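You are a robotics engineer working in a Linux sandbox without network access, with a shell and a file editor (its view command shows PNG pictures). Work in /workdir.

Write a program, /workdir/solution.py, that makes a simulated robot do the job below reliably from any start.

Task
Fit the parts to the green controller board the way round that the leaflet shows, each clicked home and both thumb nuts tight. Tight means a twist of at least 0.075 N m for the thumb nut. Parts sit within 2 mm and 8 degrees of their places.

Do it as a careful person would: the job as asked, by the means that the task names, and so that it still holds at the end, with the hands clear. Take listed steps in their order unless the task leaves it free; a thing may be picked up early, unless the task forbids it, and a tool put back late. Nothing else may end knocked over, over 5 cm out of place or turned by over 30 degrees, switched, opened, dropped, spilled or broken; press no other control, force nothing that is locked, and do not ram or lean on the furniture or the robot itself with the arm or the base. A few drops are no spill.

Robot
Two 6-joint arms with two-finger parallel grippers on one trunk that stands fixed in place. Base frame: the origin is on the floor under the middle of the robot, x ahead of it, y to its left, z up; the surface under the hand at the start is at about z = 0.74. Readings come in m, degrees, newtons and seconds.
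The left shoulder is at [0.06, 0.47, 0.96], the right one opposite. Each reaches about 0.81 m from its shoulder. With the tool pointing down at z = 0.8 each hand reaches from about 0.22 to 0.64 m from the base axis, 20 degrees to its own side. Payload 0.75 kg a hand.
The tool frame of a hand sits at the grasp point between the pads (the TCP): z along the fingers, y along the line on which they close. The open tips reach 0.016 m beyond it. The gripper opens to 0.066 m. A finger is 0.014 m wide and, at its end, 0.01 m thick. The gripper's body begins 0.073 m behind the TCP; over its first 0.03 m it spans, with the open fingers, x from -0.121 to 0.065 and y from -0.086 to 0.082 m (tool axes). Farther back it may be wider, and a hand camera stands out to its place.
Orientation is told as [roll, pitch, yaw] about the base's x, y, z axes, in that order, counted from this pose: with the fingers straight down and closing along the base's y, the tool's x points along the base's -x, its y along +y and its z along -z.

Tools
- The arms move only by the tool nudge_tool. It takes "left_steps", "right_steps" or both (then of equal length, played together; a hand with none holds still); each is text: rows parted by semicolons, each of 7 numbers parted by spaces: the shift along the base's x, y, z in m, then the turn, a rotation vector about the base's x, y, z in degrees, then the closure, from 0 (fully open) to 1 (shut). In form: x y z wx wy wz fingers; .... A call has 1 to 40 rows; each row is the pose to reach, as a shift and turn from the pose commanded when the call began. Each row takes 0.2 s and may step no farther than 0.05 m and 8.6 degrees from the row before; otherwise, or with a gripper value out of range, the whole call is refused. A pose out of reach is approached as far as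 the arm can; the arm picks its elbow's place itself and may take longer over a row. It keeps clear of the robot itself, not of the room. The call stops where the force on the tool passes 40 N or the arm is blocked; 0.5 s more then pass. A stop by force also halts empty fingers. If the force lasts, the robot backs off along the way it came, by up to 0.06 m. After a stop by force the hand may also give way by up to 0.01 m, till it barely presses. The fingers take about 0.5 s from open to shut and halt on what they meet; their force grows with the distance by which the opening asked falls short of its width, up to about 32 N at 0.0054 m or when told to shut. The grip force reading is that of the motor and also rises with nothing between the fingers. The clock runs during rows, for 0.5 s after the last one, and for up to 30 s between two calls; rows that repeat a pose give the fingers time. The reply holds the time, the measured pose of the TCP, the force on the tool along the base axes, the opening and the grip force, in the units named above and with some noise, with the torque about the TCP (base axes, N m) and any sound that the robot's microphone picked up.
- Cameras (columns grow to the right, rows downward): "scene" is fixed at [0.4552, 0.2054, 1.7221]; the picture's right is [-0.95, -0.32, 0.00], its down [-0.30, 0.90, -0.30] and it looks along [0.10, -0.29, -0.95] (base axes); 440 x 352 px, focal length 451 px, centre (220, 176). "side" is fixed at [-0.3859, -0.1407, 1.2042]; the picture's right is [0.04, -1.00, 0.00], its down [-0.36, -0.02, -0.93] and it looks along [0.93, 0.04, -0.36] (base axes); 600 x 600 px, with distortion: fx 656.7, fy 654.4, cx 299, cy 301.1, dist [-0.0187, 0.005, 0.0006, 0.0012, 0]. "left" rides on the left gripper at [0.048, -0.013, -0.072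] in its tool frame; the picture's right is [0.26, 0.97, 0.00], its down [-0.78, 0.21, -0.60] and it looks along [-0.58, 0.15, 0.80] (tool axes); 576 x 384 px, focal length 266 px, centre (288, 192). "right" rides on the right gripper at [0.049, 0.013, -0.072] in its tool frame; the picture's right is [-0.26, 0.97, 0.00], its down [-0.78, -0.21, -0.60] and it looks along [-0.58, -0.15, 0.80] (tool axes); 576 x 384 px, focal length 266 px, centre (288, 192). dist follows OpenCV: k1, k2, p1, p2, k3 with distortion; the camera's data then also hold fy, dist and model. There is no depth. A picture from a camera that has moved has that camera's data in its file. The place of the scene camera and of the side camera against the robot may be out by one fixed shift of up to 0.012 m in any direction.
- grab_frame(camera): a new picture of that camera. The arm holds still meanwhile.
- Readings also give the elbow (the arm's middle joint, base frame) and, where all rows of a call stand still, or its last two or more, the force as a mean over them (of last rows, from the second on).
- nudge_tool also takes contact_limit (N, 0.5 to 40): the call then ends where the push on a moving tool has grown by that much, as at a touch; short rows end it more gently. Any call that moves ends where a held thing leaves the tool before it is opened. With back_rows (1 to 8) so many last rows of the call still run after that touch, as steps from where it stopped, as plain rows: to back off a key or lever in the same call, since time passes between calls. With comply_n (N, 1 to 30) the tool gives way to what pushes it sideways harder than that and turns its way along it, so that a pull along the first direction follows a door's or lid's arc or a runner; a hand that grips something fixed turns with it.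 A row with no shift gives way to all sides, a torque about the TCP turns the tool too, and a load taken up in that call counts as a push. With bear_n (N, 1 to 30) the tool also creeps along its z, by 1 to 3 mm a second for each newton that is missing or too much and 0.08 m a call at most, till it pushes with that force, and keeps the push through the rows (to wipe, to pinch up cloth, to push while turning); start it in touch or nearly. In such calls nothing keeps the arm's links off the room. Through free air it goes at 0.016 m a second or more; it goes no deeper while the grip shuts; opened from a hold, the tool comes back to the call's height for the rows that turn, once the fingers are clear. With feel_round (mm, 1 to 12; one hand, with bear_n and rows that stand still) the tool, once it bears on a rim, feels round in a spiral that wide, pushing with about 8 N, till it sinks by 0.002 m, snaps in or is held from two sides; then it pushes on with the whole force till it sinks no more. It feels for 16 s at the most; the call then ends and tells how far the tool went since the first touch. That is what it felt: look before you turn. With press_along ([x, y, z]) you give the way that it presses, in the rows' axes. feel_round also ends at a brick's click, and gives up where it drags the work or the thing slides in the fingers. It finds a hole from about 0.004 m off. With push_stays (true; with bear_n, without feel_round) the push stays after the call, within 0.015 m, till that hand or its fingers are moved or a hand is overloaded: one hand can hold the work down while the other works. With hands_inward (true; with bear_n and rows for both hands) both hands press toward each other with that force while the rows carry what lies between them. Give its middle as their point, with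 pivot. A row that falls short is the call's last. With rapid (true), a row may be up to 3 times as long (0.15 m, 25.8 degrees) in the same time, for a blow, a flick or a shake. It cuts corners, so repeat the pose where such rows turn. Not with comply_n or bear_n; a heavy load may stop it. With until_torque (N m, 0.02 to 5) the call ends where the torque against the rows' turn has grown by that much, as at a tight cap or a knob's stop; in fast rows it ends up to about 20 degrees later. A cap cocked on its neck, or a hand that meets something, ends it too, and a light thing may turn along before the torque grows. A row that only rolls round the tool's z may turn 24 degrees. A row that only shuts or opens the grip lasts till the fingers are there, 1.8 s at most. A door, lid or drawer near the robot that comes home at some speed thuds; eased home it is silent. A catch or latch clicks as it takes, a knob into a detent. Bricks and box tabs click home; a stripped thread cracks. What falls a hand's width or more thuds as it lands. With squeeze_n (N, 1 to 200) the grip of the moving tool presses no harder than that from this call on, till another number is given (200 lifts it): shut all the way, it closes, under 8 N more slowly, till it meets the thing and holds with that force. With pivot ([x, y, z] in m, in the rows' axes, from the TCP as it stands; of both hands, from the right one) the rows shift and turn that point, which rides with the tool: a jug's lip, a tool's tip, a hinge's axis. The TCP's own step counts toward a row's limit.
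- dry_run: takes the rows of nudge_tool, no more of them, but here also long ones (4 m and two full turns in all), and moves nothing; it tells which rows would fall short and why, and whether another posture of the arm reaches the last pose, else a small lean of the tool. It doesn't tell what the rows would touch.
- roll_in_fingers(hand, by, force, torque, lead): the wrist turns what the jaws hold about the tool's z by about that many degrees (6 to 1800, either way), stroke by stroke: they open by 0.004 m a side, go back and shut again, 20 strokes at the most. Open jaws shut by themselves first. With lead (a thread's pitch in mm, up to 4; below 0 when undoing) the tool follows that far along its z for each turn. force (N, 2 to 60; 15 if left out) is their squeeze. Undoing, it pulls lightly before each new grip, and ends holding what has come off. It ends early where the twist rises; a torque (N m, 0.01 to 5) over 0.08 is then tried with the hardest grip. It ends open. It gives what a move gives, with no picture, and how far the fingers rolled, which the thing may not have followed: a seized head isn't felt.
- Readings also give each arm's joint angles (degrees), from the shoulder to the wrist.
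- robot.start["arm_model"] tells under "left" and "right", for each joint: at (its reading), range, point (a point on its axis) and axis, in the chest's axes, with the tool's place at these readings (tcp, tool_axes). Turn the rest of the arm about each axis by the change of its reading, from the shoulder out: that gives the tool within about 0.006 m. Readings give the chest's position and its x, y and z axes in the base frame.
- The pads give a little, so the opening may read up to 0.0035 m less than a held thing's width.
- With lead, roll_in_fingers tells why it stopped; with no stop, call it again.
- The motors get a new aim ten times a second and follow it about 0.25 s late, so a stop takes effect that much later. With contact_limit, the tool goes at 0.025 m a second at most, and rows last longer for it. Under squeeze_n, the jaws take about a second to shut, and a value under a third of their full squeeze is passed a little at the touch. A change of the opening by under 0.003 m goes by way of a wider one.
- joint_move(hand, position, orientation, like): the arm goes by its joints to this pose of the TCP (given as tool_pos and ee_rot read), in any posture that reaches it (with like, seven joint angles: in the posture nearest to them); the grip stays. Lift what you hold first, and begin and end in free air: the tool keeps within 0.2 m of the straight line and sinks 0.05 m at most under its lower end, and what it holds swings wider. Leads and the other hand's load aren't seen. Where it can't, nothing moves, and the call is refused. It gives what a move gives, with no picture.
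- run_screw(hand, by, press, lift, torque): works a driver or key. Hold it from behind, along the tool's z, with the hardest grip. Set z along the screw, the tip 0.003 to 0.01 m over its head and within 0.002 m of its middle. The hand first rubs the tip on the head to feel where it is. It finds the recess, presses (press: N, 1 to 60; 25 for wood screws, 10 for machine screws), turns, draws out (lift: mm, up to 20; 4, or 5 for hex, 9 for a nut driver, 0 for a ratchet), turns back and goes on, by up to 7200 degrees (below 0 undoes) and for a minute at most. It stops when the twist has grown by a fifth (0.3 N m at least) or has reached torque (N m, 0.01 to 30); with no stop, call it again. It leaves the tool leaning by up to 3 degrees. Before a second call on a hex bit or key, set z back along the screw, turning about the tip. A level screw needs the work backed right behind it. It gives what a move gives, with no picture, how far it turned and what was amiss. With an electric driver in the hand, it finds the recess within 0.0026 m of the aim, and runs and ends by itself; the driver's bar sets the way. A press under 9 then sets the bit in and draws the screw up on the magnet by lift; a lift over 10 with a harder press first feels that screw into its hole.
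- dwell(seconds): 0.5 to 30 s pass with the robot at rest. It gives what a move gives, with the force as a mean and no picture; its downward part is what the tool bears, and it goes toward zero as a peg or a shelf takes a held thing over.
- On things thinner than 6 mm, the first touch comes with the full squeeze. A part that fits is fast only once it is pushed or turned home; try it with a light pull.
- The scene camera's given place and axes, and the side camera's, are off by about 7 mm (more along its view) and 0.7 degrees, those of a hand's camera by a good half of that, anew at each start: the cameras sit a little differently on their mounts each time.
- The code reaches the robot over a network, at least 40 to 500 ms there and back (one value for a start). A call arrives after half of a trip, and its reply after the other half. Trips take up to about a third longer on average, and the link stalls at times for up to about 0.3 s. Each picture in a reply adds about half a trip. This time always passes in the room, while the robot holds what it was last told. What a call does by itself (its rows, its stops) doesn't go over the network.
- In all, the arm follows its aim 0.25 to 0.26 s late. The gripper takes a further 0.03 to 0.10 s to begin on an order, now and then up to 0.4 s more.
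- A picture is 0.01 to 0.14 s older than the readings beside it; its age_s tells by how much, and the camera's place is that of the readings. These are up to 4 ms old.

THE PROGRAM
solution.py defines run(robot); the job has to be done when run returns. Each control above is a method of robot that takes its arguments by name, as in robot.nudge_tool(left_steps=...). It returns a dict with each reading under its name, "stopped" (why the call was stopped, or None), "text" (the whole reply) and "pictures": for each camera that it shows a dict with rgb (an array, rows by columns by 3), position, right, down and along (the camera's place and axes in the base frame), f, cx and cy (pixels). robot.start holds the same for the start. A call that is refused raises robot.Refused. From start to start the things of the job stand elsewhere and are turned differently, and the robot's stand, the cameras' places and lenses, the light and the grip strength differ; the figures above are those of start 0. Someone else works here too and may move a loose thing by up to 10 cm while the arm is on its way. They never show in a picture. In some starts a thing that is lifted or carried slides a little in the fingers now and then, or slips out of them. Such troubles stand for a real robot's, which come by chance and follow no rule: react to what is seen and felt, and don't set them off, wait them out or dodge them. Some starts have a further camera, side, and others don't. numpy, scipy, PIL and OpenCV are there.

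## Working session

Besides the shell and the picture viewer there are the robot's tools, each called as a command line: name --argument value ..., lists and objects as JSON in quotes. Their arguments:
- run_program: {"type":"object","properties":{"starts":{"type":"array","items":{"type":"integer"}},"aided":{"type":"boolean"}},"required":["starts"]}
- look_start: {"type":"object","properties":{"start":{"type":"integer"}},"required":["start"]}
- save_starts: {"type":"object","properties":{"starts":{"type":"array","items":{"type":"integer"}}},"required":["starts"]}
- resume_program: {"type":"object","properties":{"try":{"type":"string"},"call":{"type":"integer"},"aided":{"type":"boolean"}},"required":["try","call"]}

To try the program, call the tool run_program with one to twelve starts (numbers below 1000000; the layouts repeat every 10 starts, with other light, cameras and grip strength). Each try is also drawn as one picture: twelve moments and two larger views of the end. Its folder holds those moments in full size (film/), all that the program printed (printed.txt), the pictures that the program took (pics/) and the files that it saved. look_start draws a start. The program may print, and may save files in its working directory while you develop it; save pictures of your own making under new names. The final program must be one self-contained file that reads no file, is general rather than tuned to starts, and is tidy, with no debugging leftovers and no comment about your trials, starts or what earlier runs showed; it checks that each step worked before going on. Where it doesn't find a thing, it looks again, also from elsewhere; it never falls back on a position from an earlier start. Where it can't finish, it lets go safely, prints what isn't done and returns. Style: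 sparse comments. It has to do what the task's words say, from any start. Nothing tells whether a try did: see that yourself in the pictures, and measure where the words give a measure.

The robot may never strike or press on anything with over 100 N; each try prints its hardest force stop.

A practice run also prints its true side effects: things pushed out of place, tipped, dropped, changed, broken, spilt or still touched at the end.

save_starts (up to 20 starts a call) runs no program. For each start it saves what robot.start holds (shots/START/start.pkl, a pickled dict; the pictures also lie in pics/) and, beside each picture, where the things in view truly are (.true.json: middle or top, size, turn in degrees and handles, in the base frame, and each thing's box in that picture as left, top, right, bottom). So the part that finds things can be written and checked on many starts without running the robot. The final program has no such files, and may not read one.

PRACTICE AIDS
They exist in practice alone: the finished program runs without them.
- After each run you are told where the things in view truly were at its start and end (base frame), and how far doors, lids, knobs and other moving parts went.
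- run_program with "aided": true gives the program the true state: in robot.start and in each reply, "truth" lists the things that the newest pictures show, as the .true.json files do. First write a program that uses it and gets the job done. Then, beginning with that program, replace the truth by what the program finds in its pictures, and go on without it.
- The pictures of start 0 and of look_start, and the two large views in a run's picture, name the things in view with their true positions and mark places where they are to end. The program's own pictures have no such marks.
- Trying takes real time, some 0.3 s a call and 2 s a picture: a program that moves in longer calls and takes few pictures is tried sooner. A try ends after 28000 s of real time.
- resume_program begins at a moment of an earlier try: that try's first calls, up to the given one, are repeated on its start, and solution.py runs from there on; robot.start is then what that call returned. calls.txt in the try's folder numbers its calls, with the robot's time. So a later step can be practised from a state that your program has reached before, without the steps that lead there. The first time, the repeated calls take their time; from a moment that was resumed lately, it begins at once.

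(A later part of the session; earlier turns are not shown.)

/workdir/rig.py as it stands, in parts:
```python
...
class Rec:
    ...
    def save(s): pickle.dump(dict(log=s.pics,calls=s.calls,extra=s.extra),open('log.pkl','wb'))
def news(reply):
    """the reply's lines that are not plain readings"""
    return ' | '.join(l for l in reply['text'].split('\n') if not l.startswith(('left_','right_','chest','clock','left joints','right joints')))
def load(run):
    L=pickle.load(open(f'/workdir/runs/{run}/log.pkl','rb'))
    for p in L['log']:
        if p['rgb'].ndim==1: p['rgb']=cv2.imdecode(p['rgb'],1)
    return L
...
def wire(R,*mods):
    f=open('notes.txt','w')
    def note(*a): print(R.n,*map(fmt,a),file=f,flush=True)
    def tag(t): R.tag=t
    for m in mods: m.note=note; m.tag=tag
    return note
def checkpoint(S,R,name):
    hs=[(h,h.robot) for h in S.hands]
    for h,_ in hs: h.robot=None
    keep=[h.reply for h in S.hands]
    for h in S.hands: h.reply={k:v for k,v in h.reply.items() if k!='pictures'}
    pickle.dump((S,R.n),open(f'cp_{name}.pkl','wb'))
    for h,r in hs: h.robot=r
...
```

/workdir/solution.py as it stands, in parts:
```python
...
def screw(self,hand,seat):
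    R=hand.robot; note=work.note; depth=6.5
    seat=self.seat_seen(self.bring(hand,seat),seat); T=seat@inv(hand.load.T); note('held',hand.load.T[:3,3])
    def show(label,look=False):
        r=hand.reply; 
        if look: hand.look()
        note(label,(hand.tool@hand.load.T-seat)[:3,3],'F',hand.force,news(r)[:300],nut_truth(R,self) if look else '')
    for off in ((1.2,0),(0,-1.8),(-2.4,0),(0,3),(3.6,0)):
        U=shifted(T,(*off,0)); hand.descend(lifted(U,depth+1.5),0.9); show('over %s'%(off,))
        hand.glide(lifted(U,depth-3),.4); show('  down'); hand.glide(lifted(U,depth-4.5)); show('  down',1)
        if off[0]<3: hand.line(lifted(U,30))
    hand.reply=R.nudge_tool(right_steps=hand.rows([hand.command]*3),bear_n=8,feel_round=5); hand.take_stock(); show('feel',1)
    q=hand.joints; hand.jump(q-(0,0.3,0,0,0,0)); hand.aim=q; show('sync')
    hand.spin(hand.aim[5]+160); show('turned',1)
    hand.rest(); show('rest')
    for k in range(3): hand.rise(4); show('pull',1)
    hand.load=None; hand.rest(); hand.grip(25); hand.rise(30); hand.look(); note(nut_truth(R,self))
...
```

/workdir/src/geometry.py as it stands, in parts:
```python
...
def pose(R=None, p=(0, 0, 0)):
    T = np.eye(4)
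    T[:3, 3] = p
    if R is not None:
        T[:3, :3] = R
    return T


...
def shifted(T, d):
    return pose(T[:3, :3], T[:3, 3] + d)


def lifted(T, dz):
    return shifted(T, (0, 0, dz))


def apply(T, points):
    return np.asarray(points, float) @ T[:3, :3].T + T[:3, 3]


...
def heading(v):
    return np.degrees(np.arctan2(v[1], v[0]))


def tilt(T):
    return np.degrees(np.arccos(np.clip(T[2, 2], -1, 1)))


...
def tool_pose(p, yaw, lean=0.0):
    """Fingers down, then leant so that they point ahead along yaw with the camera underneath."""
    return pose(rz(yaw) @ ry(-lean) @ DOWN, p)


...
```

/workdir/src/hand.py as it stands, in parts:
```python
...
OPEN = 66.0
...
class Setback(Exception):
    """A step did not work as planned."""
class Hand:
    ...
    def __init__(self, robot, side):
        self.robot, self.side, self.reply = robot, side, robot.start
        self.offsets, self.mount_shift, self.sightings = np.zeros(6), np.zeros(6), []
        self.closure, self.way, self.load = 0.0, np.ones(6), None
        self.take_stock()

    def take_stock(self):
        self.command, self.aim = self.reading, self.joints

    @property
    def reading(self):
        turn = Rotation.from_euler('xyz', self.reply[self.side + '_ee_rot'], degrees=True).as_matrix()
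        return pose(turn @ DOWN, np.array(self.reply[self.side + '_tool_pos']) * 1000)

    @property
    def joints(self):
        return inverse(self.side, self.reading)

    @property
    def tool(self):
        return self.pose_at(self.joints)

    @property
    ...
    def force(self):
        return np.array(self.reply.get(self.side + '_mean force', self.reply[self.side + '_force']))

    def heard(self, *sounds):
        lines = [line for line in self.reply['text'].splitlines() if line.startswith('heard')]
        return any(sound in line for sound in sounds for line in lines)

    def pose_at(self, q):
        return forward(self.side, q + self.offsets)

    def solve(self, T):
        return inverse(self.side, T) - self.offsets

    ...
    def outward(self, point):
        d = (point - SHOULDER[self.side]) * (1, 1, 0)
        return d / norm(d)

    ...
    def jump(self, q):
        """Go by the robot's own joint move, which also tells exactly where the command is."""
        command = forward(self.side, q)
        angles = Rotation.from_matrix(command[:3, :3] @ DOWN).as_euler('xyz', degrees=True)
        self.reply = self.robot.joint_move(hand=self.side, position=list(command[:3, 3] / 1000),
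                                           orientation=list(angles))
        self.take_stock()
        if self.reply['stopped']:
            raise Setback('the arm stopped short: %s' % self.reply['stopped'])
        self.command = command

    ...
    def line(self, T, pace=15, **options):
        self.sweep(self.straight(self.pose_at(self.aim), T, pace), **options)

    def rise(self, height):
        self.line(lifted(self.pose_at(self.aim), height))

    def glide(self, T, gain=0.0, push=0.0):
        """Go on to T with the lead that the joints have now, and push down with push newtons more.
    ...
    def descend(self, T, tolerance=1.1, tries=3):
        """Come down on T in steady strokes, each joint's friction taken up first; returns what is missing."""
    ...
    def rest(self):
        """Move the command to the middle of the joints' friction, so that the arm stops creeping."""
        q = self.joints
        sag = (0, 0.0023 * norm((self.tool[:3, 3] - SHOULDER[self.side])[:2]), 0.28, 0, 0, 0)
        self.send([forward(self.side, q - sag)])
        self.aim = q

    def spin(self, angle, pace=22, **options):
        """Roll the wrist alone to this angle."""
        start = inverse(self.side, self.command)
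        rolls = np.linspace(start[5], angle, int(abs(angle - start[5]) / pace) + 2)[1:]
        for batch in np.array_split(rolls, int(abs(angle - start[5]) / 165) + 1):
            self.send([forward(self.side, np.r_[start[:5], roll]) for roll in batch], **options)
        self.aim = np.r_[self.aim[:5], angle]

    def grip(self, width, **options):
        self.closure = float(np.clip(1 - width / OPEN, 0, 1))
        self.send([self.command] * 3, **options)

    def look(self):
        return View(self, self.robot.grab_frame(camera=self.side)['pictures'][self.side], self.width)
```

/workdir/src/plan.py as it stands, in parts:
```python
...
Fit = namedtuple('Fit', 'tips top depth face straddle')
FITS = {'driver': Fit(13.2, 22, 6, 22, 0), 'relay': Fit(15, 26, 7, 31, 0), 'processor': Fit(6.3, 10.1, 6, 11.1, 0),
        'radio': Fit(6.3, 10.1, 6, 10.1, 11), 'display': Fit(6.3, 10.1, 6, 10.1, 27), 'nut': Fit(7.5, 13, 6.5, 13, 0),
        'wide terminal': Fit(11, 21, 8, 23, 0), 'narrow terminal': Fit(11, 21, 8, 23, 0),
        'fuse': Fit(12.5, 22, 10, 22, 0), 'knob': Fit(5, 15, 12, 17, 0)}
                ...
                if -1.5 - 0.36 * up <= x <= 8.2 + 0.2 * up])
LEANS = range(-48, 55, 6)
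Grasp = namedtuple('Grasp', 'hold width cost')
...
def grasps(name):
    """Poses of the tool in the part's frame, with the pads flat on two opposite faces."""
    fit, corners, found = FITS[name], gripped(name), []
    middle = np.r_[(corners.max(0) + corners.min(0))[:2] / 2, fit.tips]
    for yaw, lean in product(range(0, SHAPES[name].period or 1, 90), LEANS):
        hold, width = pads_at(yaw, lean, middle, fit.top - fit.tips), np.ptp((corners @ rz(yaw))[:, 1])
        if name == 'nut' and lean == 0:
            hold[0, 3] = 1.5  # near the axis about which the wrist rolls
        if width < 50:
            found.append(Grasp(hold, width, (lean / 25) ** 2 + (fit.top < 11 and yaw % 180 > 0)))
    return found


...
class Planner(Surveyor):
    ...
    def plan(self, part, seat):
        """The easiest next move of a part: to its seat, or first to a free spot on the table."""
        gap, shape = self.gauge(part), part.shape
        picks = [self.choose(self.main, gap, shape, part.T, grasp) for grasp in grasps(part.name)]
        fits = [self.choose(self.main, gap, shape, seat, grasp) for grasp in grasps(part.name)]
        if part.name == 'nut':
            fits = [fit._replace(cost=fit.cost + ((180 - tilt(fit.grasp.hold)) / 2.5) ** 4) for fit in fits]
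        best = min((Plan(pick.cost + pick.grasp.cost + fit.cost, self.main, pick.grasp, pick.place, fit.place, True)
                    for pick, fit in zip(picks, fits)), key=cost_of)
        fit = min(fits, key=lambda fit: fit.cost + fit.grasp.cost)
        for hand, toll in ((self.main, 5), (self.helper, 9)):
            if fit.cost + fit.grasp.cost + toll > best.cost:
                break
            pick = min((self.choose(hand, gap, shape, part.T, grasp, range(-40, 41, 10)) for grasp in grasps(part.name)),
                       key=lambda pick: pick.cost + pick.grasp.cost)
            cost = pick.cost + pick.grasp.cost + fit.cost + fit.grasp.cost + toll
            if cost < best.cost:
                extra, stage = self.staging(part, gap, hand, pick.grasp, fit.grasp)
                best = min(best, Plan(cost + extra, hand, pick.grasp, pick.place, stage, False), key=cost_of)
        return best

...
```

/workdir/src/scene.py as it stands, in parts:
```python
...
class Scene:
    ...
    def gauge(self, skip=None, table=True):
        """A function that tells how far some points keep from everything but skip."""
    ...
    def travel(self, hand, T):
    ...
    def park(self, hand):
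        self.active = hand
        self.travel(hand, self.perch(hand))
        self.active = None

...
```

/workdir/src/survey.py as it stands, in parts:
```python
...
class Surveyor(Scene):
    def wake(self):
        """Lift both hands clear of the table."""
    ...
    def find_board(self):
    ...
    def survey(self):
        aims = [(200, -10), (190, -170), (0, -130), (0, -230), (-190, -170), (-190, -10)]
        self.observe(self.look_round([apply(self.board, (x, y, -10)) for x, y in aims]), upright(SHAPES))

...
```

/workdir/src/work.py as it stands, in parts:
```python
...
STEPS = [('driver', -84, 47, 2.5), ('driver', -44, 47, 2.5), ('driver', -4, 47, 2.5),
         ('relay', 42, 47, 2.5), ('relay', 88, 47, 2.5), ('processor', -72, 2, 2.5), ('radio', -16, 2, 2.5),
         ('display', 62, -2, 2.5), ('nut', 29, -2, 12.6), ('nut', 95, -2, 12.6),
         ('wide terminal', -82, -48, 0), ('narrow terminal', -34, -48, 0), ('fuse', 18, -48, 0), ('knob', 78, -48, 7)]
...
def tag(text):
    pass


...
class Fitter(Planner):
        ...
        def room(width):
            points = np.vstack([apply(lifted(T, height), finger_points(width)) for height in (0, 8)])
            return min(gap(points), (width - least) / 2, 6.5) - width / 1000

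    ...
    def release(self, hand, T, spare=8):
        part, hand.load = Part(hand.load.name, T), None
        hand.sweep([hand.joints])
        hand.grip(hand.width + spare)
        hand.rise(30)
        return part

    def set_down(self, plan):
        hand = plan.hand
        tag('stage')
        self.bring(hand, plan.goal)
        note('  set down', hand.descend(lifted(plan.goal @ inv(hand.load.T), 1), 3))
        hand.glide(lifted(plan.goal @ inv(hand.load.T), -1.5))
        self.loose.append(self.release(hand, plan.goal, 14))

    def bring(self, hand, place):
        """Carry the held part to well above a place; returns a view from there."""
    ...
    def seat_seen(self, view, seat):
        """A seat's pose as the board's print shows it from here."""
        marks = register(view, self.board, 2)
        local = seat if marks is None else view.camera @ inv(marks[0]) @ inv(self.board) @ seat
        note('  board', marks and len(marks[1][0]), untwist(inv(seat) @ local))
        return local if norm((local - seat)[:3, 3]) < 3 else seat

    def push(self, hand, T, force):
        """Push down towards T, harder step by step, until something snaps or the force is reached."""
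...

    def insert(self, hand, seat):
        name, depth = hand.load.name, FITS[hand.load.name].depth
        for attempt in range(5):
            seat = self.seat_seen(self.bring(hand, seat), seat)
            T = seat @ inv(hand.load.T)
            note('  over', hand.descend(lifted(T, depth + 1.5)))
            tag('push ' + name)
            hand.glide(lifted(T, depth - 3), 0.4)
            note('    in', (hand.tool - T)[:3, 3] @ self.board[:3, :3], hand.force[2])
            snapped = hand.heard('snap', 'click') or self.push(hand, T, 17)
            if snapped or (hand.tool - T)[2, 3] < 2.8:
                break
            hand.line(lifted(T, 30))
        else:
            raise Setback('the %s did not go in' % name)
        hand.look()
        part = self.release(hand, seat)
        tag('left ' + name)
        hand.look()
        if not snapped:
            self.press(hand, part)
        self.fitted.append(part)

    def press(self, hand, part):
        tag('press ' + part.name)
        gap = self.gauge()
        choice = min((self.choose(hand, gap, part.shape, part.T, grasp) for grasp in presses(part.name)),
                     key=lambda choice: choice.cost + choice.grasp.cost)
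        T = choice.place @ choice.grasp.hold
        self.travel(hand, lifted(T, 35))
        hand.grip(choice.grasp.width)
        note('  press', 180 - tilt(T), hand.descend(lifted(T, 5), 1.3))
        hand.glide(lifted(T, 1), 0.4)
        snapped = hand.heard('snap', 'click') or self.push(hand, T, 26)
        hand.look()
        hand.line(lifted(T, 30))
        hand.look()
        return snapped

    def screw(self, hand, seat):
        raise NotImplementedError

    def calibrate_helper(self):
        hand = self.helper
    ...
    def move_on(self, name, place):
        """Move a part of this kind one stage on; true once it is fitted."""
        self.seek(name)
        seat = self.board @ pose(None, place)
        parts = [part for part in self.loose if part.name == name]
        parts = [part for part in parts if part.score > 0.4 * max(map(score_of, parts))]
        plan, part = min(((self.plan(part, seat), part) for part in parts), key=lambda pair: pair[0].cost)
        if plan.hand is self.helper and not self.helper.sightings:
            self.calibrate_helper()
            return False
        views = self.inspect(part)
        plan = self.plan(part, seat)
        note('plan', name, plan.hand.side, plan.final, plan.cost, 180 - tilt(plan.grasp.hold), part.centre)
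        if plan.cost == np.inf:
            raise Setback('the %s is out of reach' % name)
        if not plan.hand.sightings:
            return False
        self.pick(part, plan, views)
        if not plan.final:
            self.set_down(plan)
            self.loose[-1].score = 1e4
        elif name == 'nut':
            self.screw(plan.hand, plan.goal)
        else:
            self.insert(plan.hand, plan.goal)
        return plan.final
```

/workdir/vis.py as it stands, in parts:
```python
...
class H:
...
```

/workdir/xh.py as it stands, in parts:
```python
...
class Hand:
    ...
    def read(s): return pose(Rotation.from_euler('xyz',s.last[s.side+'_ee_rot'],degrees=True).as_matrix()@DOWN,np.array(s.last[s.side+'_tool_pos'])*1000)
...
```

resume_program --try "020_start21" --call 241 --aided true

```text
start 21: the program crashed; ended at 392 s after 33 calls; force stops 0; side effects: none; picture: runs/023_start21/film.png
truly, at the start (base frame, m): driver module middle [0.568, 0.033, 0.751], turned -101.0 degrees; driver module middle [0.508, -0.048, 0.751], turned 128.0 degrees; driver module middle [0.486, 0.014, 0.751], turned -145.0 degrees; plug-in relay middle [0.445, -0.165, 0.755], turned 0.0 degrees; plug-in relay middle [0.34, -0.239, 0.755], turned -167.0 degrees; processor module middle [0.408, -0.358, 0.747], turned 107.0 degrees; radio module middle [0.629, -0.066, 0.751], turned -112.0 degrees; wide terminal block middle [0.543, 0.124, 0.751], turned -150.0 degrees; narrow terminal block middle [0.304, -0.37, 0.751], turned -176.0 degrees; cartridge fuse middle [0.291, -0.137, 0.751], turned -82.0 degrees; display module middle [0.395, -0.091, 0.748], turned 142.0 degrees; thumb nut middle [0.466, -0.124, 0.746], turned -97.0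 degrees; thumb nut middle [0.534, 0.074, 0.746], turned -177.0 degrees; push-on knob middle [0.324, -0.194, 0.748], turned -116.0 degrees; controller leaflet middle [0.597, -0.4, 0.873], turned -133.0 degrees
truly, at the end (base frame, m): driver module middle [0.568, 0.033, 0.751], turned -101.0 degrees; driver module middle [0.606, -0.2, 0.775], turned -135.0 degrees; driver module middle [0.485, 0.081, 0.751], turned -149.0 degrees; plug-in relay middle [0.445, -0.165, 0.755], turned 0.0 degrees; plug-in relay middle [0.34, -0.239, 0.755], turned -167.0 degrees; processor module middle [0.408, -0.358, 0.747], turned 107.0 degrees; radio module middle [0.526, -0.217, 0.776], turned -135.0 degrees; wide terminal block middle [0.543, 0.124, 0.751], turned -150.0 degrees; narrow terminal block middle [0.304, -0.37, 0.751], turned -176.0 degrees; cartridge fuse middle [0.291, -0.137, 0.751], turned -82.0 degrees; display module middle [0.468, -0.269, 0.772], turned -135.0 degrees; thumb nut middle [0.491, -0.246, 0.786], turned -34.0 degrees; thumb nut middle [0.534, 0.074, 0.746], turned -177.0 degrees; push-on knob middle [0.324, -0.194, 0.748], turned -116.0 degrees; controller leaflet middle [0.597, -0.4, 0.873], turned -133.0 degrees
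Traceback (most recent call last):
  File "solution.py", line 30, in run
    try: main(R)
         ~~~~^^^
  File "solution.py", line 27, in main
    S.move_on('nut',STEPS[8][1:])
    ~~~~~~~~~^^^^^^^^^^^^^^^^^^^^
  File "/workdir/src/work.py", line 253, in move_on
    self.screw(plan.hand, plan.goal)
    ~~~~~~~~~~^^^^^^^^^^^^^^^^^^^^^^
  File "solution.py", line 16, in screw
    if off[0]<3: hand.line(lifted(U,30))
                 ~~~~~~~~~^^^^^^^^^^^^^^
  File "/workdir/src/hand.py", line 120, in line
    self.sweep(self.straight(self.pose_at(self.aim), T, pace), **options)
    ~~~~~~~~~~^^^^^^^^^^^^^^^^^^^^^^^^^^^^^^^^^^^^^^^^^^^^^^^^^^^^^^^^^^^
  File "/workdir/src/hand.py", line 110, in sweep
    self.send(commands + commands[-1:] * hold, **options)
    ~~~~~~~~~^^^^^^^^^^^^^^^^^^^^^^^^^^^^^^^^^^^^^^^^^^^^
  File "/workdir/src/hand.py", line 87, in send
    raise Setback('the arm stopped short: %s' % (self.reply['stopped'] or 'out of reach'))
hand.Setback: the arm stopped short: stopped in row 3 (right hand): the held thing left the tool; the commanded pose is now the measured one
```

```bash
cd /workdir && d=$(ls -d runs/023*); echo $d; cat $d/notes.txt | tail -n +8| cut -c1-400
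```

```text
runs/023_start21
258   hand 191 0.45 [0.0 0.0 -0.2]
258   board 51 [0.3 0.1 0.1 -0.2 0.3 0.0]
258 held [1.6 0.0 22.9]
262 over (1.2, 0) [0.6 0.6 8.1] F [3.6 1.7 5.3]  
263   down [-0.1 0.1 4.8] F [6.0 3.6 14.7]  
265   down [-0.0 0.1 4.7] F [4.5 3.4 13.9]  [31.4 4.0 23.5] t0 y-32
270 over (0, -1.8) [0.3 -1.5 8.8] F [2.7 2.3 8.0]  
271   down [0.2 -0.5 8.2] F [0.8 0.2 12.5]  
273   down [0.3 -0.5 8.1] F [3.4 0.7 15.6]  [31.4 4.0 23.5] t0 y-31
```

```bash
cd /workdir && python - <<'E'
s=open('solution.py').read()
a=s.index("    for off in"); b=s.index("    q=hand.joints; hand.jump")
s=s[:a]+'''    for off in ((0,4.5),(-3.8,0),(0,-3.2),(2.7,0),(0,2.2),(-1.7,0),(0,0)):
        U=shifted(T,(*off,0)); hand.descend(lifted(U,depth+1.5),0.9); show('over %s'%(off,))
        hand.glide(lifted(U,depth-3),.4); show('  down'); hand.glide(lifted(U,depth-4.5)); show('  down',1)
        if norm((hand.tool-T)[:2,3])<1.2: break
        hand.line(lifted(U,30))
'''+s[b:]
open('solution.py','w').write(s)
E
```

```text
(no output)
```

resume_program --try "020_start21" --call 241 --aided true

```text
start 21: the program ran to its end; ended at 436 s after 78 calls; force stops 0; side effects: none; picture: runs/024_start21/film.png
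truly, at the start (base frame, m): driver module middle [0.568, 0.033, 0.751], turned -101.0 degrees; driver module middle [0.508, -0.048, 0.751], turned 128.0 degrees; driver module middle [0.486, 0.014, 0.751], turned -145.0 degrees; plug-in relay middle [0.445, -0.165, 0.755], turned 0.0 degrees; plug-in relay middle [0.34, -0.239, 0.755], turned -167.0 degrees; processor module middle [0.408, -0.358, 0.747], turned 107.0 degrees; radio module middle [0.629, -0.066, 0.751], turned -112.0 degrees; wide terminal block middle [0.543, 0.124, 0.751], turned -150.0 degrees; narrow terminal block middle [0.304, -0.37, 0.751], turned -176.0 degrees; cartridge fuse middle [0.291, -0.137, 0.751], turned -82.0 degrees; display module middle [0.395, -0.091, 0.748], turned 142.0 degrees; thumb nut middle [0.466, -0.124, 0.746], turned -97.0 degrees; thumb nut middle [0.534, 0.074, 0.746], turned -177.0 degrees; push-on knob middle [0.324, -0.194, 0.748], turned -116.0 degrees; controller leaflet middle [0.597, -0.4, 0.873], turned -133.0 degrees
truly, at the end (base frame, m): driver module middle [0.568, 0.033, 0.751], turned -101.0 degrees; driver module middle [0.606, -0.2, 0.775], turned -135.0 degrees; driver module middle [0.485, 0.081, 0.751], turned -149.0 degrees; plug-in relay middle [0.445, -0.165, 0.755], turned 0.0 degrees; plug-in relay middle [0.34, -0.239, 0.755], turned -167.0 degrees; processor module middle [0.408, -0.358, 0.747], turned 107.0 degrees; radio module middle [0.526, -0.217, 0.776], turned -135.0 degrees; wide terminal block middle [0.543, 0.124, 0.751], turned -150.0 degrees; narrow terminal block middle [0.304, -0.37, 0.751], turned -176.0 degrees; cartridge fuse middle [0.291, -0.137, 0.751], turned -82.0 degrees; display module middle [0.468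, -0.269, 0.772], turned -135.0 degrees; thumb nut middle [0.491, -0.246, 0.786], turned 170.0 degrees; thumb nut middle [0.534, 0.074, 0.746], turned -177.0 degrees; push-on knob middle [0.324, -0.194, 0.748], turned -116.0 degrees; controller leaflet middle [0.597, -0.4, 0.873], turned -133.0 degrees
```

```bash
cd /workdir && d=$(ls -d runs/024*); echo $d; cat $d/notes.txt | tail -n +8| cut -c1-400
```

```text
runs/024_start21
258   hand 191 0.42 [0.0 0.0 -0.4]
258   board 49 [0.1 0.1 0.3 -0.2 0.2 0.0]
258 held [1.7 0.0 23.0]
262 over (0, 4.5) [0.1 5.3 8.1] F [2.4 2.2 4.8]  
263   down [0.8 5.6 6.6] F [2.1 2.0 11.2]  
265   down [1.3 5.9 6.4] F [2.7 2.1 12.3]  [26.4 0.5 25.5] t1 y-31
270 over (-3.8, 0) [-4.2 -0.1 7.2] F [-0.6 -0.1 3.8]  
271   down [-3.0 0.2 6.4] F [-0.3 0.1 8.8]  
273   down [-2.5 0.4 6.3] F [1.8 1.8 12.9]  [32.8 1.2 25.5] t1 y-32
278 over (0, -3.2) [-0.0 -3.8 8.1] F [3.5 1.6 4.6]  
279   down [0.4 -3.8 6.5] F [-3.3 -1.1 12.2]  
281   down [0.9 -3.6 6.3] F [1.6 1.6 13.5]  [32.8 6.8 25.5] t1 y-31
286 over (2.7, 0) [2.8 0.0 8.1] F [2.7 0.7 4.7]  
287   down [3.3 0.1 6.2] F [5.8 3.2 11.8]  
289   down [3.6 0.3 6.2] F [3.4 0.6 12.3]  [27.9 6.2 25.5] t1 y-31
294 over (0, 2.2) [0.3 1.5 7.5] F [1.9 1.8 4.8]  
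295   down [1.1 1.8 6.5] F [0.8 1.3 11.1]  
297   down [1.3 1.9 6.4] F [-3.1 -2.1 11.3]  [28.6 4.0 25.5] t1 y-31
302 over (-1.7, 0) [-1.9 -0.2 7.8] F [5.0 2.2 4.4]  
303   down [-0.3 -0.1 4.6] F [3.8 1.4 6.2]  
305   down [-0.2 -0.1 4.5] F [1.4 0.5 8.0]  [31.4 4.0 23.5] t0 y-31
306 sync [-0.3 -0.1 4.6] F [-8.1 -3.4 4.5]  
308 turned [0.3 -0.8 4.3] F [1.0 -1.2 5.5]  [31.4 4.0 23.5] t0 y170
309 rest [0.3 -0.9 4.3] F [0.8 0.5 1.5]  
311 pull [-0.1 -0.9 4.5] F [2.9 2.3 -14.3]  [31.4 4.0 23.5] t0 y170
313 pull [-0.3 -0.9 4.7] F [5.2 3.9 -20.2]  [31.4 4.0 23.5] t0 y170
315 pull [-0.4 -1.1 5.5] F [7.7 4.3 -22.8]  [31.4 4.0 23.5] t0 y170
319 [31.4 4.0 23.5] t0 y170
```

```bash
cd /workdir
python - <<'E'
s=open('src/hand.py').read()
s=s.replace('''                self.take_stock()
                raise Setback('the arm stopped short: %s' % (self.reply['stopped'] or 'out of reach'))
''','''                reason = self.reply['stopped'] or 'out of reach'
                self.jump(self.joints)
                raise Setback('the arm stopped short: %s' % reason)
''')
s=s.replace('''        self.reply = self.robot.joint_move(hand=self.side, position=list(command[:3, 3] / 1000),
                                           orientation=list(angles))
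''','''        self.take_stock()
        try:
            self.reply = self.robot.joint_move(hand=self.side, position=list(command[:3, 3] / 1000),
                                               orientation=list(angles))
        except self.robot.Refused as refusal:
            raise Setback(refusal) from None
''')
s=s.replace('''    def spin(self, angle, pace=22, **options):''','''    def spin(self, angle):''').replace("/ pace) + 2)[1:]","/ 22) + 2)[1:]").replace("for roll in batch], **options)","for roll in batch])")
s=s.replace('''    def heard(self''','''    @property
    def twist(self):
        """The torque against a clockwise turn, seen from above."""
        return self.reply[self.side + '_ft_torque'][2]

    def heard(self''')
open('src/hand.py','w').write(s)

s=open('src/plan.py').read()
s=s.replace("LEANS = range(-48, 55, 6)","LEANS = (3, *range(-48, 55, 6))")
s=s.replace('''        if name == 'nut' and lean == 0:
            hold[0, 3] = 1.5  # near the axis about which the wrist rolls''','''        if name == 'nut' and 0 <= lean <= 6:
            hold = shifted(hold, 1.3 * hold[:3, 0])  # nearer to the axis about which the wrist rolls''')
s=s.replace("((180 - tilt(fit.grasp.hold)) / 2.5) ** 4","((180 - tilt(fit.grasp.hold)) / 4) ** 4")
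s=s.replace("'nut': Fit(7.5, 13, 6.5, 13, 0)","'nut': Fit(6.5, 13, 7, 13, 0)")
open('src/plan.py','w').write(s)

s=open('src/work.py').read()
s=s.replace("('nut', 29, -2, 12.6), ('nut', 95, -2, 12.6)","('nut', 29, -2, 12), ('nut', 95, -2, 12)")
a=s.index('    def insert('); b=s.index('    def press(')
s=s[:a]+'''    def insert(self, hand, seat):
        """Bring the held part into its socket or onto its stud, trying a little to the side after a miss."""
        name, depth = hand.load.name, FITS[hand.load.name].depth
        for aside in ((0, 0), (0, 0), (1.4, 0), (-1.4, 0), (0, 1.2), (0, -1.2)):
            place = self.seat_seen(self.bring(hand, seat), seat)
            T = place @ inv(hand.load.T) @ pose(None, (*aside, 0))
            note('  over', hand.descend(lifted(T, depth + 1.5)))
            tag('push ' + name)
            hand.glide(lifted(T, depth - 3), 0.4)
            note('    in', (hand.tool - T)[:3, 3] @ self.board[:3, :3], hand.force[2])
            if name == 'nut':
                home, caught = False, self.catch_thread(hand, T)
            else:
                home = hand.heard('snap', 'click') or self.push(hand, T, 17)
                caught = home or (hand.tool - T)[2, 3] < 2.8
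            if caught:
                hand.look()
                return self.release(hand, place), home
            note('MISS')
            hand.line(lifted(T, 30))
        raise Setback('the %s did not go in' % name)

    def catch_thread(self, hand, T):
        """Give the nut a first turn and try it with a light pull."""
        hand.glide(lifted(T, 2.5))
        start = hand.tool[2, 3]
        note('    on', (hand.tool - T)[:3, 3] @ self.board[:3, :3], hand.force[2])
        if start - T[2, 3] > 6.6:
            return False
        hand.spin(min(hand.aim[5] + 100, self.spin_room(hand, hand.aim)[1]))
        hand.rest()
        for _ in range(3):
            hand.rise(3)
            note('    pull', hand.tool[2, 3] - start, hand.force[2])
            if hand.force[2] < -14 or hand.tool[2, 3] - start > 2:
                break
        caught = hand.tool[2, 3] - start < 2
        hand.rest()
        return caught

    def spin_room(self, hand, q):
        """The widest range of the wrist's roll in which the gripper keeps clear of everything."""
        gap, rolls = self.gauge(), np.arange(-150, 151, 10)
        runs = ndimage.label([self.room(gap, hand.pose_at(np.r_[q[:5], roll]), BODY) > 8 for roll in rolls])[0]
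        if not runs.any():
            raise Setback('there is no room to turn the nut')
        return rolls[runs == np.bincount(runs)[1:].argmax() + 1][[0, -1]]

    def tighten(self, hand, nut):
        """Run the nut down stroke by stroke, until the pads slip on it at well over the twist asked for."""
        tag('tighten')
        for lean in np.arange(0, 7, 1.5):
            T = tool_pose(apply(nut.T, (0, 0, 11 + lean / 6)), heading(hand.outward(nut.centre)), lean)
            q = hand.solve(T @ pose(None, (0, 0, -13.6)))
            if q[2] > 42:
                break
        first, last = self.spin_room(hand, q)
        T = hand.pose_at(np.r_[q[:5], first]) @ pose(None, (-0.5, 0, 0))
        note('  strokes', lean, q, first, last)
        self.travel(hand, lifted(T, 30))
        turned, free, tight = 0, [], False
        for _ in range(12 + int(2600 / (last - first + 1))):
            hand.grip(25)
            hand.spin(first)
            if norm((T - hand.tool)[:3, 3] * (0.9, 0.9, 1)) > 1.7:
                hand.line(lifted(T, 30))
                note('  centre', hand.descend(T))
                hand.rest()
            hand.grip(0, squeeze_n=28)
            note('   grip', hand.width, (hand.tool - T)[:3, 3])
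            if hand.width < 14:
                continue
            for roll in ((first + last) / 2, last):
                turned += roll - hand.aim[5]
                hand.spin(roll)
                note('     ', turned, hand.twist)
                usual = np.median(free or 0.04)
                if turned > 1200 and hand.twist > usual + 0.08:
                    tight = self.twist_borne(hand, first) > usual + 0.1
                    break
                free.append(hand.twist)
            if tight or turned > 3600:
                break
        hand.grip(25, squeeze_n=200)
        hand.rise(30)
        return tight

    def twist_borne(self, hand, first):
        hand.grip(25)
        hand.spin(first)
        hand.grip(0)
        twists = []
        for step in range(1, 5):
            hand.spin(first + 20 * step)
            twists.append(hand.twist)
        note('   borne', np.array(twists) * 100, hand.width)
        return np.mean(twists)

'''+s[b:]
s=s.replace('''    def screw(self, hand, seat):
        raise NotImplementedError

''','')
a=s.index("        if not plan.final:\n            self.set_down")
s=s[:a]+'''        if not plan.final:
            self.set_down(plan)
            self.loose[-1].score = 1e4
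            return False
        part, home = self.insert(plan.hand, plan.goal)
        tag('left ' + name)
        plan.hand.look()
        if name == 'nut':
            home = self.tighten(plan.hand, part)
        elif not home:
            home = self.press(plan.hand, part) or self.press(plan.hand, part)
        note('HOME' if home else 'NOT HOME', name)
        self.fitted.append(part)
        return True
'''
open('src/work.py','w').write(s)
E
cat > tmp/sol_full.py <<'E'
import sys; sys.path.insert(0,'/workdir')
from rig import *
import work
from work import *
def main(R):
    note=wire(R,work)
    S=Fitter(R); R.hands={h.side:h for h in S.hands}
    R.tag='find'; S.wake(); S.find_board(); A=S.main
    note(A.side,A.offsets,A.mount_shift,S.board[:3,3],heading(S.board[:3,0])); R.extra['board']=S.board; R.extra['main']=A.side
    R.tag='survey'; S.survey(); note(' '.join('%s:%d'%(p.name[:3],p.score) for p in S.loose))
    for k,(name,*place) in enumerate(STEPS):
        checkpoint(S,R,k); note('STEP',k,name)
        for attempt in range(8):
            try:
                if S.move_on(name,place): break
            except Setback as e:
                note('SETBACK',e); H=S.active
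                if H.load:
                    note('WIDTH',H.width,H.tool[:3,3],news(H.reply)); R.tag='lost'; H.look()
                    if H.width>3: return
                    H.load=None; H.grip(OPEN); H.rise(60); H.look(); break
                H.rise(30)
    S.park(S.active)
def run(robot):
    R=Rec(robot)
    try: main(R)
    finally: R.save()
E
cp tmp/sol_full.py solution.py
cat > tmp/sum.py <<'E'
"""compact per-run summary: events and final truth"""
import sys,glob,pickle; sys.path.insert(0,'/workdir')
from vis import *
for d in sorted(glob.glob(f'/workdir/runs/{sys.argv[1]}*')):
    out=[]; last=''
    for l in open(d+'/notes.txt'):
        w=l.split()
        if len(w)<2: continue
        if w[1]=='STEP': out.append('|'+w[2])
        elif w[1]=='plan' and 'False' in w: out.append('stage'+'H'*(side not in w))
        elif w[1] in('left','right') and not out: side=w[1]
        elif w[1]=='SETBACK': out.append('!%s(%s)'%(w[0],' '.join(w[2:])[:70]))
        elif w[1] in('MISS','WIDTH','NOT','LOST'): out.append(w[1]+w[0])
        elif w[1]=='press': out.append('press')
        elif w[1]=='centre': out.append('c')
    print(d.split('/')[-1],side,' '.join(out))
E
```

```text
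(no output)
```

run_program --starts '[32,33,35,36,37,38]' --aided true

```text
start 32: the program ran to its end; ended at 1123 s after 578 calls; force stops 0; side effects: none; picture: runs/025_start32/film.png
truly, at the start (base frame, m): driver module middle [0.37, -0.098, 0.751], turned 178.0 degrees; driver module middle [0.674, -0.132, 0.751], turned 91.0 degrees; driver module middle [0.599, -0.089, 0.751], turned -16.0 degrees; plug-in relay middle [0.314, -0.152, 0.755], turned 119.0 degrees; plug-in relay middle [0.284, -0.251, 0.755], turned -22.0 degrees; processor module middle [0.57, 0.089, 0.747], turned -102.0 degrees; radio module middle [0.259, -0.127, 0.751], turned -111.0 degrees; wide terminal block middle [0.321, -0.463, 0.751], turned -18.0 degrees; narrow terminal block middle [0.373, -0.044, 0.751], turned 159.0 degrees; cartridge fuse middle [0.47, 0.037, 0.751], turned 101.0 degrees; display module middle [0.447, -0.1, 0.748], turned 146.0 degrees; thumb nut middle [0.55, -0.036, 0.746], turned 66.0 degrees; thumb nut middle [0.579, 0.008, 0.746], turned -136.0 degrees; push-on knob middle [0.372, -0.336, 0.748], turned 85.0 degrees; controller leaflet middle [0.589, -0.477, 0.873], turned -141.0 degrees
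truly, at the end (base frame, m): driver module middle [0.606, -0.2, 0.776], turned -135.0 degrees; driver module middle [0.549, -0.258, 0.775], turned -135.0 degrees; driver module middle [0.577, -0.229, 0.775], turned -135.0 degrees; plug-in relay middle [0.484, -0.322, 0.78], turned -135.0 degrees; plug-in relay middle [0.516, -0.29, 0.78], turned -136.0 degrees; processor module middle [0.566, -0.177, 0.773], turned -135.0 degrees; radio module middle [0.526, -0.217, 0.776], turned -135.0 degrees; wide terminal block middle [0.536, -0.134, 0.774], turned -135.0 degrees; narrow terminal block middle [0.502, -0.168, 0.774], turned -135.0 degrees; cartridge fuse middle [0.466, -0.206, 0.774], turned 43.0 degrees; display module middle [0.467, -0.27, 0.773], turned -135.0 degrees; thumb nut middle [0.55, -0.036, 0.746], turned 66.0 degrees; thumb nut middle [0.579, 0.008, 0.746], turned -136.0 degrees; push-on knob middle [0.424, -0.248, 0.778], turned 90.0 degrees; controller leaflet middle [0.589, -0.477, 0.873], turned -141.0 degrees
truly, parts that move: brown mailer left inner wall turns from 90 (shut) to 0 (open) degrees: -0 at the start, -0 to -0 on the way, -0 at the end; brown mailer left back ear turns from 90 (shut) to 0 (open) degrees: 0 at the start, 0 to 0 on the way, 0 at the end

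start 33: the program ran to its end; ended at 1138 s after 635 calls; force stops 0; side effects: none; picture: runs/025_start33/film.png
truly, at the start (base frame, m): driver module middle [0.516, 0.002, 0.751], turned -172.0 degrees; driver module middle [0.365, -0.158, 0.751], turned 116.0 degrees; driver module middle [0.51, 0.122, 0.751], turned -176.0 degrees; plug-in relay middle [0.31, -0.084, 0.755], turned -23.0 degrees; plug-in relay middle [0.193, -0.32, 0.755], turned -32.0 degrees; processor module middle [0.651, -0.075, 0.747], turned 86.0 degrees; radio module middle [0.274, -0.293, 0.751], turned -55.0 degrees; wide terminal block middle [0.345, -0.254, 0.751], turned -11.0 degrees; narrow terminal block middle [0.303, -0.171, 0.751], turned 22.0 degrees; cartridge fuse middle [0.262, -0.16, 0.751], turned 163.0 degrees; display module middle [0.421, -0.071, 0.748], turned -129.0 degrees; thumb nut middle [0.252, -0.26, 0.746], turned -27.0 degrees; thumb nut middle [0.397, -0.027, 0.746], turned -155.0 degrees; push-on knob middle [0.21, -0.13, 0.748], turned -39.0 degrees; controller leaflet middle [0.563, -0.387, 0.873], turned -144.0 degrees; mailer leaflet middle [0.204, -0.809, 0.873], turned -135.0 degrees
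truly, at the end (base frame, m): driver module middle [0.542, -0.194, 0.775], turned -135.0 degrees; driver module middle [0.57, -0.166, 0.775], turned -135.0 degrees; driver module middle [0.513, -0.222, 0.775], turned -135.0 degrees; plug-in relay middle [0.481, -0.254, 0.78], turned -135.0 degrees; plug-in relay middle [0.193, -0.32, 0.755], turned -32.0 degrees; processor module middle [0.531, -0.141, 0.772], turned -135.0 degrees; radio module middle [0.49, -0.182, 0.776], turned -134.0 degrees; wide terminal block middle [0.501, -0.098, 0.774], turned -135.0 degrees; narrow terminal block middle [0.467, -0.132, 0.774], turned -136.0 degrees; cartridge fuse middle [0.431, -0.17, 0.774], turned -136.0 degrees; display module middle [0.432, -0.234, 0.773], turned -136.0 degrees; thumb nut middle [0.252, -0.26, 0.746], turned -27.0 degrees; thumb nut middle [0.397, -0.027, 0.746], turned -155.0 degrees; push-on knob middle [0.21, -0.13, 0.748], turned -39.0 degrees; controller leaflet middle [0.563, -0.387, 0.873], turned -144.0 degrees

start 35: the program ran to its end; ended at 546 s after 265 calls; force stops 0; side effects: ctl relay1 is still touched; picture: runs/025_start35/film.png
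truly, at the start (base frame, m): driver module middle [0.383, 0.199, 0.751], turned -159.0 degrees; driver module middle [0.343, 0.503, 0.751], turned -146.0 degrees; driver module middle [0.298, 0.375, 0.751], turned -17.0 degrees; plug-in relay middle [0.444, -0.06, 0.755], turned 179.0 degrees; plug-in relay middle [0.412, -0.003, 0.755], turned 60.0 degrees; processor module middle [0.496, 0.451, 0.747], turned -124.0 degrees; radio module middle [0.385, 0.251, 0.751], turned 174.0 degrees; wide terminal block middle [0.397, 0.504, 0.751], turned -153.0 degrees; narrow terminal block middle [0.383, 0.384, 0.751], turned -75.0 degrees; cartridge fuse middle [0.388, 0.327, 0.751], turned 6.0 degrees; display module middle [0.394, 0.084, 0.748], turned -70.0 degrees; thumb nut middle [0.325, 0.25, 0.746], turned 82.0 degrees; thumb nut middle [0.49, 0.036, 0.746], turned 60.0 degrees; push-on knob middle [0.317, 0.208, 0.748], turned 177.0 degrees; brown mailer left inner wall middle [0.385, -0.263, 0.741], turned to -0.0 degrees (shut 90.0, open 0.0); brown mailer left wall top middle [0.385, -0.292, 0.741], turned to -0.0 degrees (shut 90.0, open 0.0)
truly, at the end (base frame, m): driver module middle [0.57, 0.286, 0.775], turned -90.0 degrees; driver module middle [0.57, 0.246, 0.775], turned -90.0 degrees; driver module middle [0.57, 0.207, 0.775], turned -90.0 degrees; plug-in relay middle [0.568, 0.162, 0.807], turned -90.0 degrees; plug-in relay middle [0.412, -0.003, 0.755], turned 60.0 degrees; processor module middle [0.496, 0.451, 0.747], turned -124.0 degrees; radio module middle [0.385, 0.251, 0.751], turned 174.0 degrees; wide terminal block middle [0.397, 0.504, 0.751], turned -153.0 degrees; narrow terminal block middle [0.383, 0.384, 0.751], turned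 -75.0 degrees; cartridge fuse middle [0.388, 0.327, 0.751], turned 6.0 degrees; display module middle [0.394, 0.084, 0.748], turned -70.0 degrees; thumb nut middle [0.325, 0.25, 0.746], turned 82.0 degrees; thumb nut middle [0.49, 0.036, 0.746], turned 60.0 degrees; push-on knob middle [0.317, 0.208, 0.748], turned 177.0 degrees; controller leaflet middle [0.706, 0.113, 0.873], turned -93.0 degrees; brown mailer left front ear middle [0.314, -0.333, 0.741], turned to -0.0 degrees (shut 90.0, open 0.0)
truly, parts that move: brown mailer left inner wall turns from 90 (shut) to 0 (open) degrees: -0 at the start, -0 to -0 on the way, -0 at the end; brown mailer left wall top turns from 90 (shut) to 0 (open) degrees: -0 at the start, -0 to -0 on the way, -0 at the end; brown mailer left front ear turns from 90 (shut) to 0 (open) degrees: -0 at the start, -0 to -0 on the way, -0 at the end; brown mailer front wall turns from 90 (shut) to 0 (open) degrees: 0 at the start, 0 to 0 on the way, 0 at the end; brown mailer left outer wall turns from 90 (shut) to 0 (open) degrees: -0 at the start, -0 to -0 on the way, -0 at the end

start 36: the program ran to its end; ended at 1579 s after 727 calls; force stops 0; side effects: none; picture: runs/025_start36/film.png
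truly, at the start (base frame, m): driver module middle [0.492, 0.08, 0.751], turned -92.0 degrees; driver module middle [0.646, 0.133, 0.751], turned 119.0 degrees; driver module middle [0.406, -0.036, 0.751], turned 177.0 degrees; plug-in relay middle [0.317, -0.345, 0.755], turned 60.0 degrees; plug-in relay middle [0.285, -0.151, 0.755], turned 147.0 degrees; processor module middle [0.505, -0.076, 0.747], turned -4.0 degrees; radio module middle [0.45, -0.335, 0.751], turned 116.0 degrees; wide terminal block middle [0.475, -0.029, 0.751], turned -27.0 degrees; narrow terminal block middle [0.462, 0.035, 0.751], turned 157.0 degrees; cartridge fuse middle [0.499, -0.291, 0.751], turned -162.0 degrees; display module middle [0.584, 0.074, 0.748], turned -97.0 degrees; thumb nut middle [0.533, -0.033, 0.746], turned 122.0 degrees; thumb nut middle [0.523, 0.124, 0.746], turned 31.0 degrees; push-on knob middle [0.43, -0.122, 0.748], turned 145.0 degrees; controller leaflet middle [0.644, -0.351, 0.873], turned -134.0 degrees; brown mailer left inner wall middle [0.157, -0.388, 0.741], turned to -0.0 degrees (shut 90.0, open 0.0)
truly, at the end (base frame, m): driver module middle [0.492, 0.08, 0.751], turned -92.0 degrees; driver module middle [0.62, -0.186, 0.776], turned -135.0 degrees; driver module middle [0.648, -0.158, 0.775], turned -135.0 degrees; plug-in relay middle [0.554, -0.251, 0.781], turned -135.0 degrees; plug-in relay middle [0.587, -0.219, 0.78], turned -135.0 degrees; processor module middle [0.637, -0.106, 0.772], turned -135.0 degrees; radio module middle [0.596, -0.146, 0.777], turned -135.0 degrees; wide terminal block middle [0.465, -0.048, 0.747], turned -27.0 degrees; narrow terminal block middle [0.573, -0.097, 0.774], turned -135.0 degrees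; cartridge fuse middle [0.537, -0.135, 0.773], turned -136.0 degrees; display module middle [0.538, -0.198, 0.772], turned -135.0 degrees; thumb nut middle [0.533, -0.033, 0.746], turned 122.0 degrees; thumb nut middle [0.523, 0.124, 0.746], turned 31.0 degrees; push-on knob middle [0.495, -0.177, 0.778], turned 129.0 degrees; brown mailer left inner wall middle [0.157, -0.388, 0.741], turned to -0.0 degrees (shut 90.0, open 0.0); brown mailer left back ear middle [0.158, -0.487, 0.741], turned to 0.0 degrees (shut 90.0, open 0.0)
truly, parts that move: brown mailer left inner wall turns from 90 (shut) to 0 (open) degrees: -0 at the start, -0 to -0 on the way, -0 at the end; brown mailer left back ear turns from 90 (shut) to 0 (open) degrees: 0 at the start, 0 to 0 on the way, 0 at the end; brown mailer left wall top turns from 90 (shut) to 0 (open) degrees: -0 at the start, -0 to -0 on the way, -0 at the end; brown mailer left lid wing turns from 90 (shut) to 0 (open) degrees: 0 at the start, 0 to 0 on the way, 0 at the end; brown mailer left outer wall turns from 90 (shut) to 0 (open) degrees: -0 at the start, -0 to -0 on the way, -0 at the end

start 37: the program ran to its end; ended at 442 s after 302 calls; force stops 0; side effects: ctl relay1 is still touched; picture: runs/025_start37/film.png
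truly, at the start (base frame, m): driver module middle [0.335, 0.351, 0.751], turned -75.0 degrees; driver module middle [0.308, 0.491, 0.751], turned 144.0 degrees; driver module middle [0.306, 0.228, 0.751], turned -169.0 degrees; plug-in relay middle [0.367, 0.165, 0.755], turned -47.0 degrees; plug-in relay middle [0.379, 0.231, 0.755], turned -110.0 degrees; processor module middle [0.441, 0.433, 0.747], turned -24.0 degrees; radio module middle [0.347, 0.286, 0.751], turned -98.0 degrees; wide terminal block middle [0.422, 0.071, 0.751], turned 99.0 degrees; narrow terminal block middle [0.307, 0.186, 0.751], turned 85.0 degrees; cartridge fuse middle [0.363, 0.024, 0.751], turned -94.0 degrees; display module middle [0.53, 0.474, 0.748], turned -57.0 degrees; thumb nut middle [0.372, 0.34, 0.746], turned -3.0 degrees; thumb nut middle [0.467, -0.061, 0.746], turned -40.0 degrees; push-on knob middle [0.308, 0.115, 0.748], turned -8.0 degrees; brown mailer left inner wall middle [0.385, -0.263, 0.741], turned to -0.0 degrees (shut 90.0, open 0.0); brown mailer left wall top middle [0.385, -0.292, 0.741], turned to -0.0 degrees (shut 90.0, open 0.0)
truly, at the end (base frame, m): driver module middle [0.57, 0.206, 0.775], turned -90.0 degrees; driver module middle [0.57, 0.247, 0.775], turned -90.0 degrees; driver module middle [0.57, 0.286, 0.775], turned -90.0 degrees; plug-in relay middle [0.569, 0.112, 0.807], turned -91.0 degrees; plug-in relay middle [0.57, 0.161, 0.78], turned -90.0 degrees; processor module middle [0.441, 0.433, 0.747], turned -24.0 degrees; radio module middle [0.347, 0.286, 0.751], turned -98.0 degrees; wide terminal block middle [0.422, 0.071, 0.751], turned 99.0 degrees; narrow terminal block middle [0.307, 0.186, 0.751], turned 85.0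 degrees; cartridge fuse middle [0.363, 0.024, 0.751], turned -94.0 degrees; display module middle [0.53, 0.474, 0.748], turned -57.0 degrees; thumb nut middle [0.372, 0.34, 0.746], turned -3.0 degrees; thumb nut middle [0.467, -0.061, 0.746], turned -40.0 degrees; push-on knob middle [0.308, 0.115, 0.748], turned -8.0 degrees; controller leaflet middle [0.739, 0.301, 0.873], turned -93.0 degrees; brown mailer left front ear middle [0.314, -0.333, 0.741], turned to -0.0 degrees (shut 90.0, open 0.0)
truly, parts that move: brown mailer left inner wall turns from 90 (shut) to 0 (open) degrees: -0 at the start, -0 to -0 on the way, -0 at the end; brown mailer left wall top turns from 90 (shut) to 0 (open) degrees: -0 at the start, -0 to -0 on the way, -0 at the end; brown mailer left front ear turns from 90 (shut) to 0 (open) degrees: -0 at the start, -0 to -0 on the way, -0 at the end; brown mailer front wall turns from 90 (shut) to 0 (open) degrees: 0 at the start, 0 to 0 on the way, 0 at the end; brown mailer left outer wall turns from 90 (shut) to 0 (open) degrees: -0 at the start, -0 to -0 on the way, -0 at the end

start 38: the program ran to its end; ended at 1027 s after 616 calls; force stops 0; side effects: none; picture: runs/025_start38/film.png
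truly, at the start (base frame, m): driver module middle [0.608, -0.099, 0.751], turned -154.0 degrees; driver module middle [0.559, -0.029, 0.751], turned -14.0 degrees; driver module middle [0.641, -0.06, 0.751], turned 7.0 degrees; plug-in relay middle [0.405, -0.357, 0.755], turned 133.0 degrees; plug-in relay middle [0.449, -0.08, 0.755], turned -23.0 degrees; processor module middle [0.663, -0.128, 0.747], turned -22.0 degrees; radio module middle [0.523, 0.111, 0.751], turned 130.0 degrees; wide terminal block middle [0.441, 0.006, 0.751], turned 0.0 degrees; narrow terminal block middle [0.575, 0.016, 0.751], turned -25.0 degrees; cartridge fuse middle [0.49, -0.069, 0.751], turned -74.0 degrees; display module middle [0.317, -0.153, 0.748], turned -67.0 degrees; thumb nut middle [0.326, -0.049, 0.746], turned 143.0 degrees; thumb nut middle [0.347, -0.086, 0.746], turned -63.0 degrees; push-on knob middle [0.376, -0.218, 0.748], turned -8.0 degrees; controller leaflet middle [0.593, -0.444, 0.873], turned -151.0 degrees
truly, at the end (base frame, m): driver module middle [0.605, -0.201, 0.776], turned -135.0 degrees; driver module middle [0.577, -0.229, 0.774], turned -135.0 degrees; driver module middle [0.549, -0.257, 0.775], turned -135.0 degrees; plug-in relay middle [0.484, -0.322, 0.78], turned -135.0 degrees; plug-in relay middle [0.516, -0.29, 0.78], turned -135.0 degrees; processor module middle [0.566, -0.176, 0.773], turned -136.0 degrees; radio module middle [0.526, -0.217, 0.776], turned -135.0 degrees; wide terminal block middle [0.536, -0.134, 0.774], turned -135.0 degrees; narrow terminal block middle [0.502, -0.168, 0.774], turned -134.0 degrees; cartridge fuse middle [0.466, -0.206, 0.773], turned -136.0 degrees; display module middle [0.468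, -0.269, 0.773], turned -135.0 degrees; thumb nut middle [0.326, -0.049, 0.746], turned 143.0 degrees; thumb nut middle [0.347, -0.086, 0.746], turned -63.0 degrees; push-on knob middle [0.424, -0.248, 0.778], turned -23.0 degrees; controller leaflet middle [0.593, -0.444, 0.873], turned -151.0 degrees
truly, parts that move: brown mailer left lid wing turns from 90 (shut) to 0 (open) degrees: 0 at the start, 0 to 0 on the way, 0 at the end
```

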